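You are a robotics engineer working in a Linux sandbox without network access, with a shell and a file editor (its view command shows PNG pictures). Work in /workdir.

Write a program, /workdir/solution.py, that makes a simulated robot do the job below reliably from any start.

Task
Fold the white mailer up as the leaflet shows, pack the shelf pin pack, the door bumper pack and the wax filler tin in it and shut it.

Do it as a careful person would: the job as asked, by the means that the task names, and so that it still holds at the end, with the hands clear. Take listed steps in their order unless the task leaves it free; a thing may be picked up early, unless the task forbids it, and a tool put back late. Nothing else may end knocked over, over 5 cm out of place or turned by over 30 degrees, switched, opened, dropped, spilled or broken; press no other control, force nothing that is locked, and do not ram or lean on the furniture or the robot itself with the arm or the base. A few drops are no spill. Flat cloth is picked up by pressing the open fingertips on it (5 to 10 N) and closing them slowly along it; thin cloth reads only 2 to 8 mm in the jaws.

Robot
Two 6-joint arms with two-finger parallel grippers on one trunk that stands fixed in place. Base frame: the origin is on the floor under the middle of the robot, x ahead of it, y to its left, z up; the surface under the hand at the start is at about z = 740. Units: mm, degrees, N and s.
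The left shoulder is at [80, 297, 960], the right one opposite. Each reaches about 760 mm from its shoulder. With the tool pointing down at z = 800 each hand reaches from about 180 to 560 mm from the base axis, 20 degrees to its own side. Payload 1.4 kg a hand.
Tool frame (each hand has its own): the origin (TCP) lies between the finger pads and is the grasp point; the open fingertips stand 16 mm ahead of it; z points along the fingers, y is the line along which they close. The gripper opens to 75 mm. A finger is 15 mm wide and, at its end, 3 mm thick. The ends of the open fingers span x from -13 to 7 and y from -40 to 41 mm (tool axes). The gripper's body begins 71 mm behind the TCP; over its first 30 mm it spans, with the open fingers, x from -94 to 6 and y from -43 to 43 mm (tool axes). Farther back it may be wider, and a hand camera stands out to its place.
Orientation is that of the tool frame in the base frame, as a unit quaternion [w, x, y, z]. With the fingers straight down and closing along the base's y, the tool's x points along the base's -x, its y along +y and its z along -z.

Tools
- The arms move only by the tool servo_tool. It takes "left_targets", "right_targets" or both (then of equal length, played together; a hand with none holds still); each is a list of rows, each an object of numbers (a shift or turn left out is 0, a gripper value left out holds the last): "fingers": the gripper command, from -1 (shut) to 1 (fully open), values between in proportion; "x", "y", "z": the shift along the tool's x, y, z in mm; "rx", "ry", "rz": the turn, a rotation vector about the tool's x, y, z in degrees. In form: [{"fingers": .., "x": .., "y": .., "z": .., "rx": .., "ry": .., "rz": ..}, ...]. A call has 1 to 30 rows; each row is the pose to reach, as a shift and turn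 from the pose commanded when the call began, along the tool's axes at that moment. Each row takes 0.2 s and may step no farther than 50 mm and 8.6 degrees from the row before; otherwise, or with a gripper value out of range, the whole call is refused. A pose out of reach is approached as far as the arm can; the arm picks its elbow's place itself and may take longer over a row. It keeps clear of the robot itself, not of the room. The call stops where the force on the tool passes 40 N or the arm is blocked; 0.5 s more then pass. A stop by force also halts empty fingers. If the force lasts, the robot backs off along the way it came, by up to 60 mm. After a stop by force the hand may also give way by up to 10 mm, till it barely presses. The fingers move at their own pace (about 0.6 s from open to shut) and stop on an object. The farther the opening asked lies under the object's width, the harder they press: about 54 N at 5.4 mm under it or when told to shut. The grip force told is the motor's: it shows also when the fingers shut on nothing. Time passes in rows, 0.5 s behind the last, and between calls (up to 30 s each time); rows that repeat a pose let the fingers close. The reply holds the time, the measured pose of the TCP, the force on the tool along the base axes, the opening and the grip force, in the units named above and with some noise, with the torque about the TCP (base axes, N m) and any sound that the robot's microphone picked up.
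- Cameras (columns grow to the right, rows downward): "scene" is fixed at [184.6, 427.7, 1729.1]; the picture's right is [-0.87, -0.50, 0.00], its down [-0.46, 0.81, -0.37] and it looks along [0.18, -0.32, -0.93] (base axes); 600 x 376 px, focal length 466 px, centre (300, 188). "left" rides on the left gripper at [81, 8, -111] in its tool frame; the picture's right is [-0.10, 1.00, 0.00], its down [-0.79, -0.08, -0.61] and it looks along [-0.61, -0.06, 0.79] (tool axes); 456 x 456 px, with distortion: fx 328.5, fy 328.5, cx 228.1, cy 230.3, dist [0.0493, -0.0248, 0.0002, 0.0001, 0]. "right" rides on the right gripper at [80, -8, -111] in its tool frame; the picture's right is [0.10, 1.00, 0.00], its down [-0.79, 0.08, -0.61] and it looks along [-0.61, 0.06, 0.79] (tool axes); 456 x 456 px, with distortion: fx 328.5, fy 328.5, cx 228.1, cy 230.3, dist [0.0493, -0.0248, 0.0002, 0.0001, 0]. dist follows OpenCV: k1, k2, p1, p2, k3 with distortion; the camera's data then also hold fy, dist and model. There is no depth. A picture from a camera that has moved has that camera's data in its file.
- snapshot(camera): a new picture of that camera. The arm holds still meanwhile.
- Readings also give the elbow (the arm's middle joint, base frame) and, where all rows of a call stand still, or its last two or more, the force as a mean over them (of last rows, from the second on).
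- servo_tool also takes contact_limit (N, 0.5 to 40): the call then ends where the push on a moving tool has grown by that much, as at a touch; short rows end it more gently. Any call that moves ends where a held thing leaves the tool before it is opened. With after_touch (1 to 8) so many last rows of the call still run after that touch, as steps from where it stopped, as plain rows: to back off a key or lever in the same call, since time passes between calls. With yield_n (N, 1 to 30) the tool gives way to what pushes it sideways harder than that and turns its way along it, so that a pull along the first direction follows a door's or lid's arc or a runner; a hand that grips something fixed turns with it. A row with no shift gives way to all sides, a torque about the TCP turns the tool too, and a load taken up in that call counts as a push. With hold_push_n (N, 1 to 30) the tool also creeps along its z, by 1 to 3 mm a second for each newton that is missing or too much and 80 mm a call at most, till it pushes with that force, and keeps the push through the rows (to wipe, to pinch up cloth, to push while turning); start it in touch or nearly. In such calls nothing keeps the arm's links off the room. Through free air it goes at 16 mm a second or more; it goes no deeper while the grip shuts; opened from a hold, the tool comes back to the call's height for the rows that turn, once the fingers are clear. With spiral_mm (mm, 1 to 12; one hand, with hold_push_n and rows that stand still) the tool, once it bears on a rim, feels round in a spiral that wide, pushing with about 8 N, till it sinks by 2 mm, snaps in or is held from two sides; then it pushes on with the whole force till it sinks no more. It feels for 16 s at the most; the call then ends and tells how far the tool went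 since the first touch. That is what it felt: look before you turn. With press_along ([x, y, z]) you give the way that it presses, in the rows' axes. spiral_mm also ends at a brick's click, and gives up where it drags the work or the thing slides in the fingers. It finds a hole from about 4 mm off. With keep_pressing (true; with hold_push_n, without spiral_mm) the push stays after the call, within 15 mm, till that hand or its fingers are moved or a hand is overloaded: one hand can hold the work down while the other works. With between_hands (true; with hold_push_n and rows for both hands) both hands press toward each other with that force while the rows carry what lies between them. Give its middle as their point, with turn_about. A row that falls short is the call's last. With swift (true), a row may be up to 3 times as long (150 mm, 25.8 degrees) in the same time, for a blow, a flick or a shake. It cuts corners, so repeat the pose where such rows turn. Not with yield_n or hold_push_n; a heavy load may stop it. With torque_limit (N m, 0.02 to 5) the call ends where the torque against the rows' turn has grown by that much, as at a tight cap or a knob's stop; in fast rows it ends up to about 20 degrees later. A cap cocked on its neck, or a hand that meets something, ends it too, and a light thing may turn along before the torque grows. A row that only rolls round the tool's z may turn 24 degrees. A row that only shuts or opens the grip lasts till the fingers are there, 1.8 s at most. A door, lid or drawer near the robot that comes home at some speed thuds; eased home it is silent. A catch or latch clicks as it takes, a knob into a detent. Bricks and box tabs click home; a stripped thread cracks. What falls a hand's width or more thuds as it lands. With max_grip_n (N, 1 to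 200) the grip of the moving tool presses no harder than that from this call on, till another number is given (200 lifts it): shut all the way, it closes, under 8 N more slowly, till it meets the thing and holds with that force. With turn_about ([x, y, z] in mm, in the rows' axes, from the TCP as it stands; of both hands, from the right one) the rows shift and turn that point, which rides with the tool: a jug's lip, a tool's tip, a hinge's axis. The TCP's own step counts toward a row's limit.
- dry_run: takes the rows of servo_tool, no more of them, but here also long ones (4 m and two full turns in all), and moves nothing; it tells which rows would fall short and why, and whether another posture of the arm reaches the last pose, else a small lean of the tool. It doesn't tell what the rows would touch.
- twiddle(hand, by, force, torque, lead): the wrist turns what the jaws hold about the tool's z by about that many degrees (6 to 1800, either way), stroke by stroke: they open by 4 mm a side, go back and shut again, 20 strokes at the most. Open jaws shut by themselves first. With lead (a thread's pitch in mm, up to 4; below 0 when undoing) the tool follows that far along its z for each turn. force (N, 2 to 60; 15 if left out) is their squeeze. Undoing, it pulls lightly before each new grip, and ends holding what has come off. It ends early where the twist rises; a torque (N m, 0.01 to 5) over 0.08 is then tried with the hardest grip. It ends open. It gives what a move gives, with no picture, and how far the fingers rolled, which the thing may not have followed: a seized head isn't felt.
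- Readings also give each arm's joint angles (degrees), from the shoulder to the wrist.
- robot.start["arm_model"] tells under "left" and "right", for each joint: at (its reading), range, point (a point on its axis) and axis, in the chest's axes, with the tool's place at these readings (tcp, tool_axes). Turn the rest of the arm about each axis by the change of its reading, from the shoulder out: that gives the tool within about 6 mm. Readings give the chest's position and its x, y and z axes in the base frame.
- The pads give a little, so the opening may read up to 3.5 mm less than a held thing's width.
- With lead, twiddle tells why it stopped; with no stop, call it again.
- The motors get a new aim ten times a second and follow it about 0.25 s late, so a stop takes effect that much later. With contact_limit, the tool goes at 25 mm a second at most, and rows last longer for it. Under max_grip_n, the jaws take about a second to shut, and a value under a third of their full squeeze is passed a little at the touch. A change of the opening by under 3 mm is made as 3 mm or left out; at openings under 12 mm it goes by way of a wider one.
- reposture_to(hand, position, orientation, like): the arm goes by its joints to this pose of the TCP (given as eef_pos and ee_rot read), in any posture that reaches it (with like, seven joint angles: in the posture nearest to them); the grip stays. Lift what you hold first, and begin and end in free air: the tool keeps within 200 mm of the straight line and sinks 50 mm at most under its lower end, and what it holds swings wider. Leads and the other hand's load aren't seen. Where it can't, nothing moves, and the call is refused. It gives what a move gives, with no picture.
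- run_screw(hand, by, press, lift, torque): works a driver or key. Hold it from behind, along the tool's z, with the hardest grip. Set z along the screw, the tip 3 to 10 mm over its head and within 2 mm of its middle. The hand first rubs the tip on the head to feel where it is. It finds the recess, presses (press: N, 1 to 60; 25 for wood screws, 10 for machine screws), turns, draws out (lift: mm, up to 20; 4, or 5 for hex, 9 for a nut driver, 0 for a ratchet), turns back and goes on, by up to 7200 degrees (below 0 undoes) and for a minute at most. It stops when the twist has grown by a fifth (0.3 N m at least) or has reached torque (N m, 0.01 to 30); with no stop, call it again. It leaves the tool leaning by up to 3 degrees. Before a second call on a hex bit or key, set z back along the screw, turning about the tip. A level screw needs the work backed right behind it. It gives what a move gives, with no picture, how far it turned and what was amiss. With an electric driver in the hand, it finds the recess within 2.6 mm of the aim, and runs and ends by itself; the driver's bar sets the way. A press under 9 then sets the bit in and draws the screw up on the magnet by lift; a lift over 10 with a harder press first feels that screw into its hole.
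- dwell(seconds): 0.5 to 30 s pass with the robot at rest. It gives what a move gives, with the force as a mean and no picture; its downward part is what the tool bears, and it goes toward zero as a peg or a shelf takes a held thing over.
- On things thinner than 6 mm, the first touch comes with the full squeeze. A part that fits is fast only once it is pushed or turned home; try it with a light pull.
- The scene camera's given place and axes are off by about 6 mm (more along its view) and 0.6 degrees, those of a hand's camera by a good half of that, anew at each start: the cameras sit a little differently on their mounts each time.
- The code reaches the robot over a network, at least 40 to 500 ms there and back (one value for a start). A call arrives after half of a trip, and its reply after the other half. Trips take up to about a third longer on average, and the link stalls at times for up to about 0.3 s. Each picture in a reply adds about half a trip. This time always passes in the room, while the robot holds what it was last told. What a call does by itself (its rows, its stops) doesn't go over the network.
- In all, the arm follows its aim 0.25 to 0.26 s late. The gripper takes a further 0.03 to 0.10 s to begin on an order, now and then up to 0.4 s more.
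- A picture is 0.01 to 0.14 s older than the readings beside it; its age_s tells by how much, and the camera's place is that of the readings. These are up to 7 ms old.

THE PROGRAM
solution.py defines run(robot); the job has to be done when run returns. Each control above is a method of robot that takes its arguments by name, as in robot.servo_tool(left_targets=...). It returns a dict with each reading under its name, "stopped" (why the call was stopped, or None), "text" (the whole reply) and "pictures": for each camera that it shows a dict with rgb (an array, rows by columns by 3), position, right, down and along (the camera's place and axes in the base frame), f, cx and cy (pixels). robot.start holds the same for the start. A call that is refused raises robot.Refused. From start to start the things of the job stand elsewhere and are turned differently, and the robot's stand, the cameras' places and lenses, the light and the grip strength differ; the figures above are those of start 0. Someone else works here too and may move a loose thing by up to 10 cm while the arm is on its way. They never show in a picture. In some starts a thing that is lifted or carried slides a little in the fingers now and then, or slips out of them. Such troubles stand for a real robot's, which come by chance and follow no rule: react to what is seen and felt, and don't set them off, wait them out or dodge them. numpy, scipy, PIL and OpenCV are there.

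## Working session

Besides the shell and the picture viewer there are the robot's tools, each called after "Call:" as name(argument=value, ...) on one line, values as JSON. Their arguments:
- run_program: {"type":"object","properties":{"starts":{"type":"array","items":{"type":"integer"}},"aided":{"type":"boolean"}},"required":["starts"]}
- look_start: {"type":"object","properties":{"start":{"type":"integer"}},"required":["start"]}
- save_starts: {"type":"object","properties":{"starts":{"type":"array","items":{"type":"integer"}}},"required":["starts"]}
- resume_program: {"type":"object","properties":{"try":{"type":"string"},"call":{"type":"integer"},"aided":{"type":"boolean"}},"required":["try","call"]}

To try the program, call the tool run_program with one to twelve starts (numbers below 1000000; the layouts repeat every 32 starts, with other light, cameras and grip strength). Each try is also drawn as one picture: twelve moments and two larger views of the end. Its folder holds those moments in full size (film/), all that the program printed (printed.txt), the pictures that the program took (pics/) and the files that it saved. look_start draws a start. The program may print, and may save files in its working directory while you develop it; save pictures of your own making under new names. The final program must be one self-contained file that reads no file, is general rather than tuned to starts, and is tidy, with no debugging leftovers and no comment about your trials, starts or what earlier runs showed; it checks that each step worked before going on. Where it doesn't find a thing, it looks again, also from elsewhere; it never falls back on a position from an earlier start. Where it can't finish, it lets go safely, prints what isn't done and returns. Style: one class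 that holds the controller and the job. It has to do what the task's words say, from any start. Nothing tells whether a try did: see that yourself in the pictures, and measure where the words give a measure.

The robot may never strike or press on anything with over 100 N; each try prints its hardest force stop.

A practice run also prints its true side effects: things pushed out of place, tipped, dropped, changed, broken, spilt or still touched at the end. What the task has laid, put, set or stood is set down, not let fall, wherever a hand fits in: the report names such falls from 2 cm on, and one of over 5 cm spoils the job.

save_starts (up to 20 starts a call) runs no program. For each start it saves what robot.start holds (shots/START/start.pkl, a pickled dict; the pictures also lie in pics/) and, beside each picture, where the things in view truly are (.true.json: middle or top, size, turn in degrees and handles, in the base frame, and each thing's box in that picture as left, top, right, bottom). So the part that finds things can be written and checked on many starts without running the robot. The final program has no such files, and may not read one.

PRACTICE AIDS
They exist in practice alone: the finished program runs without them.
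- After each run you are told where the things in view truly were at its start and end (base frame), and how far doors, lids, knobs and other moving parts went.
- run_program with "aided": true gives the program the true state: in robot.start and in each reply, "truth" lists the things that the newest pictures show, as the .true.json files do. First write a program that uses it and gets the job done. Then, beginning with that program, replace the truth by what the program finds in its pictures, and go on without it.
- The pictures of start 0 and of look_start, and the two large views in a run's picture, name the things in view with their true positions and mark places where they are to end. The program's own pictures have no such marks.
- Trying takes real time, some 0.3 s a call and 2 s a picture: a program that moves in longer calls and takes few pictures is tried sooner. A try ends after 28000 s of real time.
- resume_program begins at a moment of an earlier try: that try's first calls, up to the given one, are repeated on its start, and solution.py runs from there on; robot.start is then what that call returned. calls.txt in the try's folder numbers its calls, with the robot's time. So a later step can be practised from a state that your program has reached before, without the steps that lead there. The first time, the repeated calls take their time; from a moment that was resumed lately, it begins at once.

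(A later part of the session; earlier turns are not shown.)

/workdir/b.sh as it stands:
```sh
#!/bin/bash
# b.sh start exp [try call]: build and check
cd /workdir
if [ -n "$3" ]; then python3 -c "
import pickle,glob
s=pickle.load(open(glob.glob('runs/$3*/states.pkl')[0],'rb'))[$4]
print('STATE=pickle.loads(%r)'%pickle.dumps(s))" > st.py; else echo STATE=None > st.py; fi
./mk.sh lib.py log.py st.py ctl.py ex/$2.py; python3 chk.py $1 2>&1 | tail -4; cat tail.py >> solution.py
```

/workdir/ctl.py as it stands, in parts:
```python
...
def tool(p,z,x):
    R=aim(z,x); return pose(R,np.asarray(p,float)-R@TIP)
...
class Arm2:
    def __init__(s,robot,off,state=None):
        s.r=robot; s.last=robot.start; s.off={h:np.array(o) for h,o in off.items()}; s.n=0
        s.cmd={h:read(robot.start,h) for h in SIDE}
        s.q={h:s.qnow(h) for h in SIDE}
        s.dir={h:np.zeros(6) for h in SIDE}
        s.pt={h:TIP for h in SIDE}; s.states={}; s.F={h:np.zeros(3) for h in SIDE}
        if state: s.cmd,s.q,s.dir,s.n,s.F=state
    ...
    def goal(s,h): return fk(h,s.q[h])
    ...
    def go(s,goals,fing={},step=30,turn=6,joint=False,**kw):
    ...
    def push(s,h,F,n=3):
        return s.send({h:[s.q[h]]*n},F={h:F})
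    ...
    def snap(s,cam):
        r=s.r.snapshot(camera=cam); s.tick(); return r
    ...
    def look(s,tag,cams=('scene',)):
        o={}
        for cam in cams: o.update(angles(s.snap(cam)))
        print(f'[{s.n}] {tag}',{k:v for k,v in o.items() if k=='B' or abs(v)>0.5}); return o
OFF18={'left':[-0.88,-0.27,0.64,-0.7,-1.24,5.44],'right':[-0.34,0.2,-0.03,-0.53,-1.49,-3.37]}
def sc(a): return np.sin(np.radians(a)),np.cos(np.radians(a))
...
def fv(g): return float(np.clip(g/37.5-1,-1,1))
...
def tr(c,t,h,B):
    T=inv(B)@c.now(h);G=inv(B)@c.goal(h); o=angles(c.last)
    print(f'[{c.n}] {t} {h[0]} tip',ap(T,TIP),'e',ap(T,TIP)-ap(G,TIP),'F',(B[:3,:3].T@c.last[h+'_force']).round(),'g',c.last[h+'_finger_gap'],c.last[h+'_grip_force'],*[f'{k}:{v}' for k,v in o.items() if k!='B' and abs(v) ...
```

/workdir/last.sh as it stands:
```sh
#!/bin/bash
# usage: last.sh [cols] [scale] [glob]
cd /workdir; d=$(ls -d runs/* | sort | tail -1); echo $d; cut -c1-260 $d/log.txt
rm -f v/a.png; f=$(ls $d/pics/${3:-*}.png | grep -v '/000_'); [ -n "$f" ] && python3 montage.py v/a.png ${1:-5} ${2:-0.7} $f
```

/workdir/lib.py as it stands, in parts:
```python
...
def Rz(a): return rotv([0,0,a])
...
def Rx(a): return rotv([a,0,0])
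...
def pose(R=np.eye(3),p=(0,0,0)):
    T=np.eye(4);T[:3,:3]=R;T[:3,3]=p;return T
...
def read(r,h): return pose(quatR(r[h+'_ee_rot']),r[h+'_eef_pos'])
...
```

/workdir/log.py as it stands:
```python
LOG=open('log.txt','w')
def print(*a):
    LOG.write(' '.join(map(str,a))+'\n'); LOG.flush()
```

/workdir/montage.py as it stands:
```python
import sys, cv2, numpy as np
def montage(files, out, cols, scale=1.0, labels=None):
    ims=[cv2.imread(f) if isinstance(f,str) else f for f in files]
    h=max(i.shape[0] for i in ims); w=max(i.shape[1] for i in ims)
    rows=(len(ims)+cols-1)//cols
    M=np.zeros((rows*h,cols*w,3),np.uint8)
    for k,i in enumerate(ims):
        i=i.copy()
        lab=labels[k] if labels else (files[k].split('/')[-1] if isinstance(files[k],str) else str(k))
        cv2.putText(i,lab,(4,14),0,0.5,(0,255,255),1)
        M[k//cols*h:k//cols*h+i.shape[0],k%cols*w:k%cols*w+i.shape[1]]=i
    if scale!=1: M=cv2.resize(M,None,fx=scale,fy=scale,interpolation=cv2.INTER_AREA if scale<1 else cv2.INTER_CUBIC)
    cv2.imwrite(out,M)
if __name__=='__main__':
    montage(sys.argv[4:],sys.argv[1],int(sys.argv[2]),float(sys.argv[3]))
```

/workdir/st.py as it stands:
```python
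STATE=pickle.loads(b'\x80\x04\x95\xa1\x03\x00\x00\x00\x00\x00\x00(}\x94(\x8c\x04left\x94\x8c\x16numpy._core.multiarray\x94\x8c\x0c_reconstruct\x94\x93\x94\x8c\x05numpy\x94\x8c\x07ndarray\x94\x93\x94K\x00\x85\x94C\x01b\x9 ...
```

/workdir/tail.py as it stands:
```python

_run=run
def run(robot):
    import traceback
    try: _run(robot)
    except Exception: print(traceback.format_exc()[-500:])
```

Call:
resume_program(try="017_start18", call=60, aided=true)

```text
start 18: the program ran to its end; ended at 232 s after 37 calls; force stops 0; side effects: wj mailer is still touched; picture: runs/018_start18/film.png
truly, at the start (base frame, mm): white mailer middle [444.0, 116.0, 741.0], turned -90.0 degrees; shelf pin pack middle [561.0, -162.0, 749.0], turned 156.0 degrees; white mailer inside top [448.0, 116.0, 743.0], turned -90.0 degrees; door bumper pack middle [611.0, -77.0, 748.0], turned -87.0 degrees; wax filler tin middle [370.0, -177.0, 749.0], turned -148.0 degrees; white mailer front wall middle [351.0, 116.0, 741.0], turned to 0.0 degrees (shut 90.0, open 0.0); white mailer left front ear middle [352.0, 234.0, 741.0], turned to -0.0 degrees (shut 90.0, open 0.0); white mailer right front ear middle [351.0, -1.0, 741.0], turned to -0.0 degrees (shut 90.0, open 0.0); white mailer right inner wall middle [443.0, -81.0, 741.0], turned to 0.0 degrees (shut 90.0, open 0.0); white mailer right wall top middle [443.0, -46.0, 741.0], turned to 0.0 degrees (shut 90.0, open 0.0); white mailer right outer wall middle [444.0, -10.0, 741.0], turned to 0.0 degrees (shut 90.0, open 0.0); white mailer left outer wall middle [445.0, 242.0, 741.0], turned to 0.0 degrees (shut 90.0, open 0.0); white mailer left wall top middle [445.0, 278.0, 741.0], turned to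 0.0 degrees (shut 90.0, open 0.0); black liner middle [500.0, -235.0, 747.0], turned 0.0 degrees; white mailer left inner wall middle [446.0, 313.0, 741.0], turned to 0.0 degrees (shut 90.0, open 0.0); white mailer back wall middle [539.0, 115.0, 741.0], turned to -0.0 degrees (shut 90.0, open 0.0)
truly, at the end (base frame, mm): white mailer middle [462.0, 107.0, 741.0], turned -91.0 degrees; white mailer inside top [466.0, 107.0, 743.0], turned -91.0 degrees; wax filler tin middle [370.0, -177.0, 749.0], turned -148.0 degrees; white mailer back wall middle [556.0, 105.0, 741.0], turned to -0.0 degrees (shut 90.0, open 0.0); white mailer right outer wall middle [459.0, -19.0, 742.0], turned to 0.7 degrees (shut 90.0, open 0.0); white mailer front wall middle [398.0, 109.0, 774.0], turned to 85.8 degrees (shut 90.0, open 0.0); white mailer right back ear middle [552.0, -12.0, 742.0], turned to 1.3 degrees (shut 90.0, open 0.0); white mailer left front ear middle [402.0, 226.0, 773.0], turned to 1.7 degrees (shut 90.0, open 0.0); white mailer right wall top middle [459.0, -54.0, 742.0], turned to -0.0 degrees (shut 90.0, open 0.0); white mailer right front ear middle [384.0, -6.0, 772.0], turned to -25.2 degrees (shut 90.0, open 0.0); white mailer left outer wall middle [465.0, 233.0, 741.0], turned to -0.0 degrees (shut 90.0, open 0.0); white mailer left wall top middle [466.0, 269.0, 742.0], turned to 2.8 degrees (shut 90.0, open 0.0); white mailer left inner wall middle [466.0, 301.0, 756.0], turned to 23.7 degrees (shut 90.0, open 0.0); white mailer lid middle [649.0, 103.0, 742.0], turned to 0.1 degrees (shut 90.0, open 0.0); white mailer right inner wall middle [458.0, -90.0, 743.0], turned to 0.0 degrees (shut 90.0, open 0.0); white mailer left back ear middle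 [557.0, 223.0, 742.0], turned to 0.2 degrees (shut 90.0, open 0.0)
truly, parts that move: white mailer front wall turns from 90 (shut) to 0 (open) degrees: 0 at the start, 0 to 149.1 on the way, 85.8 at the end; white mailer left front ear turns from 90 (shut) to 0 (open) degrees: -0 at the start, -34.4 to 1.7 on the way, 1.7 at the end; white mailer right front ear turns from 90 (shut) to 0 (open) degrees: -0 at the start, -34.4 to -0 on the way, -25.2 at the end; white mailer right inner wall turns from 90 (shut) to 0 (open) degrees: 0 at the start, 0 to 0 on the way, 0 at the end; white mailer right wall top turns from 90 (shut) to 0 (open) degrees: 0 at the start, 0 to 0 on the way, -0 at the end; white mailer right outer wall turns from 90 (shut) to 0 (open) degrees: 0 at the start, 0 to 0.7 on the way, 0.7 at the end; white mailer left outer wall turns from 90 (shut) to 0 (open) degrees: 0 at the start, 0 to 0.1 on the way, -0 at the end; white mailer left wall top turns from 90 (shut) to 0 (open) degrees: 0 at the start, -1.5 to 4.7 on the way, 2.8 at the end
```

```bash
cd /workdir; ./last.sh 5 0.6 | head -40
```

```text
runs/018_start18
[63] 115 l tip [-76.  -40.6  37.6] e [ -3.8 -15.6  -2.4] F [1. 1. 1.] g 0.0 37.4 fw:129.1 rbe:1.3 rfe:-25.2 [462.0, 107.0, 741.0] -91.0 0
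[64] rest l tip [-114.5  -38.    40.1] e [-0.4 -9.4  0.1] F [0. 2. 0.] g 0.0 36.7 fw:129.1 rbe:1.3 rfe:-25.2 [462.0, 107.0, 741.0] -91.0 0
[65] 135 l tip [-63.4 -42.2  39.1] e [-3.1 -8.9 -0.9] F [0. 1. 1.] g 0.0 36.8 lfe:-1.9 fw:126.4 rbe:1.3 rfe:-25.2 [462.0, 107.0, 741.0] -91.0 0
[66] rest l tip [-112.1  -38.2   40.2] e [ 2.  -9.6  0.2] F [1. 1. 0.] g 0.0 37.0 fw:129.0 rbe:1.3 rfe:-25.2 [462.0, 107.0, 741.0] -91.0 0
[72] press l tip [-198.8   -3.8   -1. ] e [-3.9 -3.8 -0.9] F [ 2. -1. 16.] g 74.7 0.1 lfe:1.7 fw:85.8 rbe:1.3 rfe:-25.2 [462.0, 107.0, 741.0] -91.0 0
[73] pinch l tip [-192.4   -3.6   -0.5] e [-0.9 -3.6 -1.1] F [-1.  0. 14.] g 65.1 4.8 lfe:1.7 fw:85.8 rbe:1.3 rfe:-25.2 [462.0, 107.0, 741.0] -91.0 0
[74] 45 l tip [-183.2   -2.4   24.2] e [-1.5 -2.4 -1.5] F [-2. -3. 12.] g 58.5 5.1 liw:42.9 lwt:4.7 lfe:1.7 fw:85.8 rbe:1.3 rfe:-25.2 [462.0, 107.0, 741.0] -91.0 0
[78] rest l tip [-194.9    0.6   64.6] e [-2.1  0.6 -1.1] F [ 1.  1. -0.] g 74.7 0.2 liw:17.7 lwt:-1.4 fw:85.8 rbe:1.3 lfe:1.7 rfe:-25.2 [462.0, 107.0, 741.0] -91.0 0
[80] under l tip [-210.8  -11.1    3.6] e [ 0.4 -3.1 -2.9] F [-2.  3. -3.] g 0.0 40.8 liw:17.7 lwt:-1.4 fw:85.8 rbe:1.3 lfe:1.7 rfe:-25.2 [462.0, 107.0, 741.0] -91.0 0
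[82] 45 l tip [-170.    -7.6   72.8] e [-1.8  0.4 -3.6] F [-3.  1. -2.] g 0.0 40.5 liw:23.8 lwt:2.8 lfe:1.7 fw:85.8 rbe:1.3 rfe:-25.2 [462.0, 107.0, 741.0] -91.0 0
[84] 90 l tip [-91.4 -10.5 106.5] e [ 1.8 -2.5 -1. ] F [-1. -0. -1.] g 0.0 40.8 lfe:1.7 fw:85.8 rbe:1.3 lwt:2.8 rfe:-25.2 liw:23.8 [462.0, 107.0, 741.0] -91.0 0
[86] psi45 l tip [-83.8 -11.   74.3] e [-0.1 -3.  -1.7] F [-1. -1.  1.] g 58.5 0.0 lfe:1.7 fw:85.8 rbe:1.3 lwt:2.8 liw:23.8 rfe:-25.2 [462.0, 107.0, 741.0] -91.0 0
[88] (-45, 70, 22, 52) l tip [-70.6  -8.4  62.2] e [ 1.7 -0.4  0.4] F [ 0. -2. -1.] g 52.2 0.0 lfe:1.7 fw:85.8 rbe:1.3 lwt:2.8 liw:23.8 rfe:-25.2 [462.0, 107.0, 741.0] -91.0 0
[89] (-42, 50, 8, 44) l tip [-72.2  -9.9  47.3] e [ 0.8 -1.9 -1.1] F [-1. -2.  1.] g 43.3 0.1 lfe:1.7 fw:85.8 rbe:1.3 lwt:2.8 liw:23.8 rfe:-25.2 [462.0, 107.0, 741.0] -91.0 0
[90] (-32, 36, 2, 34) l tip [-77.5 -10.1  36. ] e [ 0.7 -2.1 -0.9] F [-1. -1.  0.] g 34.4 0.1 lfe:1.7 fw:85.8 lwt:2.8 rbe:1.3 liw:23.8 rfe:-25.2 [462.0, 107.0, 741.0] -91.0 0
[91] (-20, 27, 0, 22) l tip [-82.9  -9.2  26.8] e [ 1.3 -1.2 -1.7] F [-1. -0.  0.] g 21.5 0.2 lfe:1.7 lwt:2.8 fw:85.8 rbe:1.3 liw:23.8 rfe:-25.2 [462.0, 107.0, 741.0] -91.0 0
[92] (-9, 24, 0, 8) l tip [-91.1 -10.4  22.4] e [-2.9 -2.4 -3.1] F [ 0. -0.  0.] g 8.9 0.0 lfe:1.7 lwt:2.8 fw:85.8 rbe:1.3 liw:23.8 rfe:-25.2 [462.0, 107.0, 741.0] -91.0 0
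[94] shut l tip [-91.3 -10.5  22.3] e [-3.1 -2.5 -3.2] F [1. 0. 1.] g 0.0 41.0 lfe:1.7 lwt:2.8 fw:85.8 rbe:1.3 liw:23.8 rfe:-25.2 [462.0, 107.0, 741.0] -91.0 0

right_grip_force: 40.4
right_joint angles: [29.7, 75.4, 0.0, 45.3, 38.7, 59.5, 40.1]
right_elbow: [299.0, -163.0, 1027.0]
left joints allow a turn about the tool's z of: [130.0, -110.0]
chest position: [-0.2, -0.2, 960.1]
chest axes: [[1.0, 0.0, 0.0003], [0.0, 1.0, 0.0001], [-0.0003, -0.0001, 1.0]]
[96] rest l tip [-92.4  -7.4 111.7] e [-2.7  0.6  0.2] F [ 0. -0. -0.] g 32.9 0.0 fw:85.8 rbe:1.3 lfe:1.7 rfe:-25.2 lwt:2.8 liw:23.7 [462.0, 107.0, 741.0] -91.0 0
[97] end {'B': ([462.0, 107.0, 741.0], -91.0, 0), 'row': 0.7, 'fw': 85.8, 'rbe': 1.3, 'lfe': 1.7, 'rfe': -25.2, 'lwt': 2.8, 'liw': 23.7}
```

View /workdir/v/a.png

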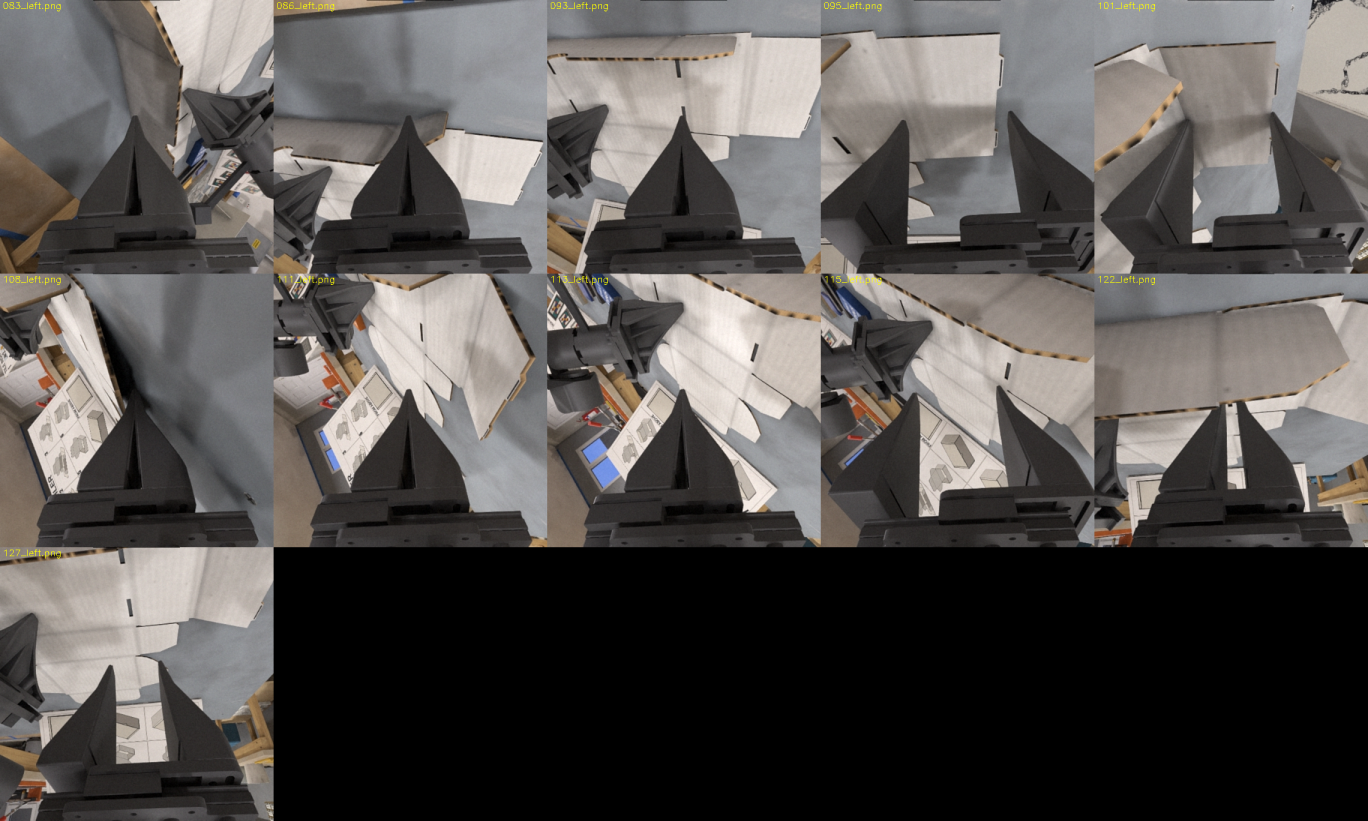

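```bash
cd /workdir
cat > ex/e13.py <<'E'
def run(robot):
    c=Arm2(robot,OFF18,STATE); B=pose(Rz(-91),[462,107,740]); h='left'; Z=np.array([0,0,1.])
    def ear(a,z=38,r=26):
        s,k=sc(a); return B@pose(Rx(5),[0,-61.5,1.5])@tool([-90-r*k,r*s,z],[0,0,-1],[k,-s,0])
    c.go({h:ear(0,85)},{h:fv(30)},joint=True,max_grip_n=30); c.go({h:ear(0)},step=10); c.go({h:[ear(0)]*4},{h:-1}); tr(c,'grip',h,B); c.snap(h)
    for top in (100,130,155):
        c.go({h:[ear(a) for a in range(10 if top==100 else 70,top+1,5)]+[ear(top)]},{h:-1}); tr(c,top,h,B)
        back={100:65,130:85,155:95}[top]
        c.go({h:[ear(a) for a in range(top,back-1,-5)]+[ear(back)]*3},{h:[-1]*2+[fv(10)]*2+[fv(28)]*30}); tr(c,'rest',h,B)
    c.go({h:ear(95,90)}); c.snap(h); tr(c,'rest',h,B)
    def fin(u,z,t,g=0,y=-4):
        s,k=sc(t); return B@tool([-93.2-u-k*g/2,y,1.5+z-s*g/2],[s,.45,-k],[0,-1,0])
    def chain(a1,psi,d):
        e=lambda a: np.array(sc(a)[::-1]); return 65*e(a1)+6.8*e(a1+psi/2)+d*e(a1+psi)
    c.go({h:[fin(60,100,20),fin(150,60,50),fin(140,38,60)]},{h:fv(30)}); c.go({h:fin(*chain(0,26,38),60)},step=6); c.snap(h)
    c.go({h:[fin(*chain(0,26,38),60)]*4},{h:-1}); tr(c,'grip',h,B)
    c.go({h:[fin(*chain(a,np.interp(a,[0,90],[30,20]),38),90-a-np.interp(a,[0,90],[30,20])) for a in range(0,46,5)]},step=10); tr(c,45,h,B); c.snap(h)
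    c.go({h:[fin(*chain(a,np.interp(a,[0,90],[30,20]),38),90-a-np.interp(a,[0,90],[30,20])) for a in range(50,96,5)]},step=10); tr(c,95,h,B); c.snap(h)
    c.go({h:[fin(*chain(a,20,38),70-a) for a in range(90,49,-10)]},step=10); c.go({h:[c.goal(h)]*2},{h:fv(50)}); c.go({h:fin(*chain(50,20,85),20)}); tr(c,'rest',h,B)
    def seq(K,n=6):
        K=np.array(K,float); t=np.arange(1,n*(len(K)-1)+1)/n
        V=np.array([np.interp(t,np.arange(len(K)),K[:,i]) for i in range(4)]).T
        c.go({h:[fin(u,z,t,g) for u,z,t,g in V]},{h:[fv(g) for g in V[:,3]]},step=49,turn=8)
    c.go({h:[fin(110,125,45,58),fin(100,68,52,58)]},{h:fv(58)}); c.snap(h)
    K=[(100,68,52,58),(62,88,52,58),(25,104,50,58),(-5,104,48,58),(-30,93,45,58),(-45,70,22,52),(-42,50,8,44),(-32,36,2,34),(-20,27,0,22),(-9,24,0,8)]
    for i in range(len(K)-1):
        seq(K[i:i+2]); tr(c,K[i+1],h,B)
        if i in(3,5): c.snap(h)
    c.snap(h); c.go({h:[fin(*K[-1])]*4},{h:-1}); tr(c,'shut',h,B)
    c.go({h:[fin(-20,24,0,33)]*2},{h:fv(33)}); c.go({h:fin(-20,110,0,33)}); tr(c,'rest',h,B); c.look('end',[h])
E
python3 - <<'E'
s=open('/workdir/ctl.py').read()
s=s.replace("if k!='B' and abs(v)>.9]","if k!='B' and abs(v)>2 and abs(v-c.seen.get(k,0))>.4]").replace("*([o['B'][0],o['B'][1],o['B'][2]] if 'B' in o else []))","*([o['B'][0],o['B'][1],o['B'][2]] if 'B' in o and o['B']!=c.seen.get('B') else [])); c.seen.update(o)").replace("s.states={};","s.seen={}; s.states={};")
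open('/workdir/ctl.py','w').write(s)
E
./b.sh 18 e13 018 97
```

```text
ok calls 41 time 80 margin 26.1
```

Call:
resume_program(try="018_start18", call=97, aided=true)

```text
start 18: the program ran to its end; ended at 327 s after 41 calls; force stops 0; side effects: wj mailer is still touched; picture: runs/019_start18/film.png
truly, at the start (base frame, mm): white mailer middle [444.0, 116.0, 741.0], turned -90.0 degrees; shelf pin pack middle [561.0, -162.0, 749.0], turned 156.0 degrees; white mailer inside top [448.0, 116.0, 743.0], turned -90.0 degrees; door bumper pack middle [611.0, -77.0, 748.0], turned -87.0 degrees; wax filler tin middle [370.0, -177.0, 749.0], turned -148.0 degrees; white mailer front wall middle [351.0, 116.0, 741.0], turned to 0.0 degrees (shut 90.0, open 0.0); white mailer left front ear middle [352.0, 234.0, 741.0], turned to -0.0 degrees (shut 90.0, open 0.0); white mailer right front ear middle [351.0, -1.0, 741.0], turned to -0.0 degrees (shut 90.0, open 0.0); white mailer right inner wall middle [443.0, -81.0, 741.0], turned to 0.0 degrees (shut 90.0, open 0.0); white mailer right wall top middle [443.0, -46.0, 741.0], turned to 0.0 degrees (shut 90.0, open 0.0); white mailer right outer wall middle [444.0, -10.0, 741.0], turned to 0.0 degrees (shut 90.0, open 0.0); white mailer left outer wall middle [445.0, 242.0, 741.0], turned to 0.0 degrees (shut 90.0, open 0.0); white mailer left wall top middle [445.0, 278.0, 741.0], turned to 0.0 degrees (shut 90.0, open 0.0); black liner middle [500.0, -235.0, 747.0], turned 0.0 degrees; white mailer left inner wall middle [446.0, 313.0, 741.0], turned to 0.0 degrees (shut 90.0, open 0.0); white mailer back wall middle [539.0, 115.0, 741.0], turned to -0.0 degrees (shut 90.0, open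 0.0)
truly, at the end (base frame, mm): white mailer middle [462.0, 108.0, 741.0], turned -91.0 degrees; white mailer inside top [466.0, 108.0, 743.0], turned -91.0 degrees; wax filler tin middle [370.0, -177.0, 749.0], turned -148.0 degrees; white mailer left inner wall middle [465.0, 214.0, 815.0], turned to 73.1 degrees (shut 90.0, open 0.0); white mailer back wall middle [557.0, 106.0, 741.0], turned to -0.0 degrees (shut 90.0, open 0.0); white mailer left wall top middle [466.0, 242.0, 796.0], turned to 26.4 degrees (shut 90.0, open 0.0); white mailer right outer wall middle [459.0, -18.0, 742.0], turned to 0.6 degrees (shut 90.0, open 0.0); white mailer left front ear middle [426.0, 203.0, 776.0], turned to 81.2 degrees (shut 90.0, open 0.0); white mailer right back ear middle [552.0, -12.0, 742.0], turned to 1.3 degrees (shut 90.0, open 0.0); white mailer front wall middle [396.0, 110.0, 773.0], turned to 81.5 degrees (shut 90.0, open 0.0); white mailer left outer wall middle [465.0, 221.0, 767.0], turned to 52.3 degrees (shut 90.0, open 0.0); white mailer right wall top middle [458.0, -54.0, 742.0], turned to -0.0 degrees (shut 90.0, open 0.0); white mailer right front ear middle [382.0, -5.0, 771.0], turned to -25.1 degrees (shut 90.0, open 0.0); white mailer lid middle [649.0, 103.0, 742.0], turned to 0.0 degrees (shut 90.0, open 0.0); white mailer right inner wall middle [457.0, -89.0, 743.0], turned to 0.0 degrees (shut 90.0, open 0.0); white mailer left back ear middle [558.0, 223.0, 742.0], turned to 0.2 degrees (shut 90.0, open 0.0)
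truly, parts that move: white mailer front wall turns from 90 (shut) to 0 (open) degrees: 0 at the start, 0 to 129.1 on the way, 81.5 at the end; white mailer left front ear turns from 90 (shut) to 0 (open) degrees: -0 at the start, -25.3 to 153.6 on the way, 81.2 at the end; white mailer right front ear turns from 90 (shut) to 0 (open) degrees: -0 at the start, -25.3 to -0 on the way, -25.1 at the end; white mailer right inner wall turns from 90 (shut) to 0 (open) degrees: 0 at the start, 0 to 0 on the way, 0 at the end; white mailer right wall top turns from 90 (shut) to 0 (open) degrees: 0 at the start, 0 to 0 on the way, -0 at the end; white mailer right outer wall turns from 90 (shut) to 0 (open) degrees: 0 at the start, 0 to 0.7 on the way, 0.6 at the end; white mailer left outer wall turns from 90 (shut) to 0 (open) degrees: 0 at the start, 0 to 93.5 on the way, 52.3 at the end; white mailer left wall top turns from 90 (shut) to 0 (open) degrees: 0 at the start, -1.5 to 54.9 on the way, 26.4 at the end
```

```bash
cd /workdir; ./last.sh 5 0.6 | head -40
```

```text
runs/019_start18
[100] grip l tip [-118.1  -64.3   35.7] e [-2.1  0.5 -3.7] F [ 1. -0.  1.] g 2.2 32.7 lwt:2.8 fw:83.8 liw:23.7 rfe:-25.2 [462.0, 107.0, 741.0] -91.0 0
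[102] 100 l tip [-83.4 -35.7  39.7] e [ 2.1  3.6 -1.9] F [-1. -1.  0.] g 2.2 32.6 lfe:99.8
[103] rest l tip [-102.4  -42.1   40.2] e [-1.4 -0.8 -1.2] F [ 1.  2. -0.] g 28.1 0.1 lfe:50.8 fw:82.4
[104] 130 l tip [-72.5 -44.5  41.5] e [0.8 0.5 0.4] F [ 2.  1. -1.] g 2.2 33.0 lfe:129.3 [462.0, 108.0, 741.0] -91.0 0
[105] rest l tip [-94.6 -38.8  40.1] e [-2.4  0.2 -1.6] F [ 0.  2. -1.] g 28.1 0.1 lfe:67.4 fw:83.7
[106] 155 l tip [-67.7 -54.   38.9] e [-1.3 -0.2 -1.4] F [1. 3. 0.] g 2.2 33.5 lfe:153.6 fw:82.3
[107] rest l tip [-90.5 -43.8  37.1] e [-2.7 -4.8 -4.5] F [ 0.  1. -1.] g 28.5 0.1 lfe:81.2 fw:78.9
[109] rest l tip [-87.2 -41.4  94.4] e [0.5 2.1 1. ] F [ 0. -1. -2.] g 28.5 0.0
[113] grip l tip [-195.7   -6.2   20. ] e [ 3.3 -2.2  0.4] F [-0.  1. -2.] g 2.2 32.5 liw:25.2 lwt:4.3
[114] 45 l tip [-157.2   -6.    83.5] e [-1.4 -2.  -5.4] F [-1.  4. -3.] g 2.2 32.1 liw:23.6 lwt:6.6 low:40.8
[116] 95 l tip [-76.6  -5.6 106.1] e [-6.9 -1.6 -1.2] F [-5. -4. -0.] g 2.2 33.0 liw:21.9 lwt:5.7 lfe:89.3 low:88.9
[120] rest l tip [-167.7   -1.   140.6] e [-0.3  3.   3.6] F [ 0.  0. -1.] g 50.0 0.1 liw:18.4 lwt:3.4 low:43.9 lfe:81.2
[123] (62, 88, 52, 58) l tip [-172.3   -6.3   66. ] e [ 0.7 -2.3 -0.6] F [-1.  3. -1.] g 57.7 0.1 liw:21.2 lwt:4.0 low:47.9
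[124] (25, 104, 50, 58) l tip [-136.2   -5.5   82.5] e [ 0.6 -1.5 -0.8] F [-2.  1. -2.] g 57.7 0.2 liw:25.9 lwt:6.0 low:66.8 lfe:83.4
[125] (-5, 104, 48, 58) l tip [-108.7   -4.9   83.2] e [-1.1 -0.9 -0.8] F [-1.  3. -1.] g 57.7 0.1 lwt:7.1 liw:28.4 low:81.2 lfe:87.3
[126] (-30, 93, 45, 58) l tip [-85.1  -5.1  75.9] e [-1.4 -1.1  1.9] F [-2.  3. -0.] g 57.7 0.0 lwt:11.4 liw:38.2 low:90.6 lfe:91.2
[128] (-45, 70, 22, 52) l tip [-72.9  -2.1  66.9] e [-0.6  1.9  5.1] F [-2. -1. -0.] g 51.8 0.1 lwt:21.1 liw:61.5 low:93.5 lfe:108.7
[129] (-42, 50, 8, 44) l tip [-70.1   0.9  52.7] e [2.8 4.9 4.3] F [-1. -4.  2.] g 45.9 0.0 liw:90.3 low:92.5 lfe:102.6
[131] (-32, 36, 2, 34) l tip [-77.1   0.8  42.4] e [1.1 4.8 5.5] F [-2. -2.  2.] g 33.3 0.7 liw:117.8 lwt:18.9 low:90.1 lfe:90.1
[132] (-20, 27, 0, 22) l tip [-82.1   0.9  40. ] e [ 2.1  4.9 11.5] F [-0.  0.  6.] g 22.6 16.5 lwt:25.7 liw:125.7 fw:79.3
[133] (-9, 24, 0, 8) l tip [-87.9   1.6  39.3] e [ 0.3  5.6 13.8] F [-0. -3.  9.] g 15.2 24.8 lwt:39.3 liw:124.8 fw:80.2
[135] shut l tip [-90.5   1.2  36.6] e [-2.3  5.2 11.1] F [-0. -2.  8.] g 8.5 30.4 lwt:54.9 liw:123.6 fw:81.3
[137] rest l tip [-89.4  -1.  114.1] e [0.3 3.  2.6] F [ 1.  3. -1.] g 33.3 0.0 liw:73.1 lwt:26.4 lfe:81.3 low:52.3
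[138] end {'B': ([462.0, 108.0, 741.0], -91.0, 0), 'liw': 73.1, 'lwt': 26.4, 'row': 0.6, 'lfe': 81.2, 'rbe': 1.3, 'fw': 81.5, 'low': 52.3, 'rfe': -25.1}
```

View /workdir/v/a.png

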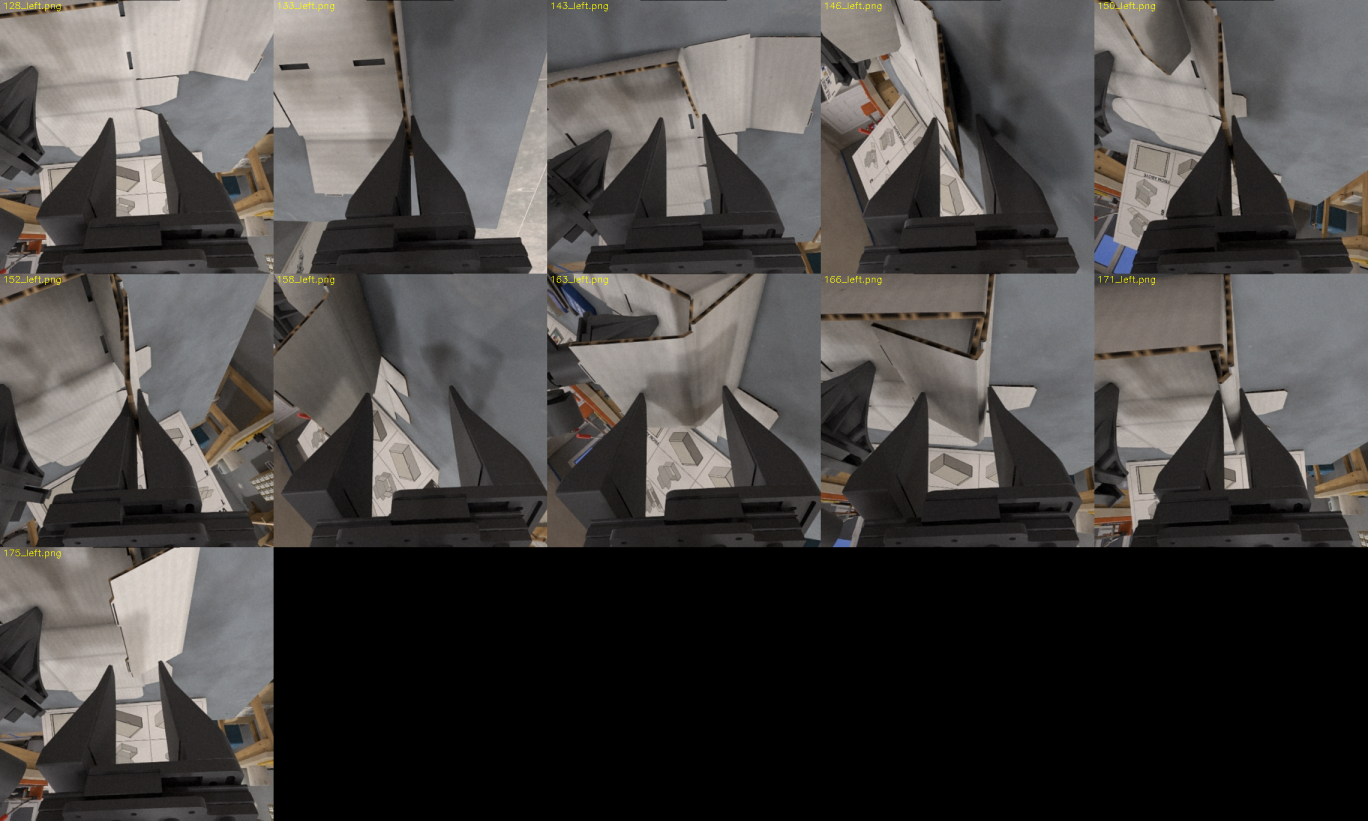

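```bash
cd /workdir
cat > ex/e14.py <<'E'
def run(robot):
    c=Arm2(robot,OFF18,STATE); B=pose(Rz(-91),[462,108,740]); h='left'
    def t(x):
        tr(c,x,h,B); l=c.last['text'].split('\n'); print('    ',[k for k in l if 'ound' in k or 'lick' in k])
    c.snap(h); G=c.goal(h)
    c.push(h,[0,0,-10]); t('p10')
    c.go({h:[G]*4},{h:-1},max_grip_n=14); t('g14')
    c.go({h:[G]*4},{h:-1},max_grip_n=7); t('g7'); c.snap(h)
    c.push(h,[0,0,0]); c.go({h:[G]*4},{h:-1},max_grip_n=30); t('g30')
    c.go({h:[G]*3},{h:fv(16)}); t('o16'); c.go({h:[G]*3},{h:fv(30)}); t('o30'); c.snap(h)
E
./b.sh 18 e14 019 135
```

```text
ok calls 10 time 10 margin 60.9
```

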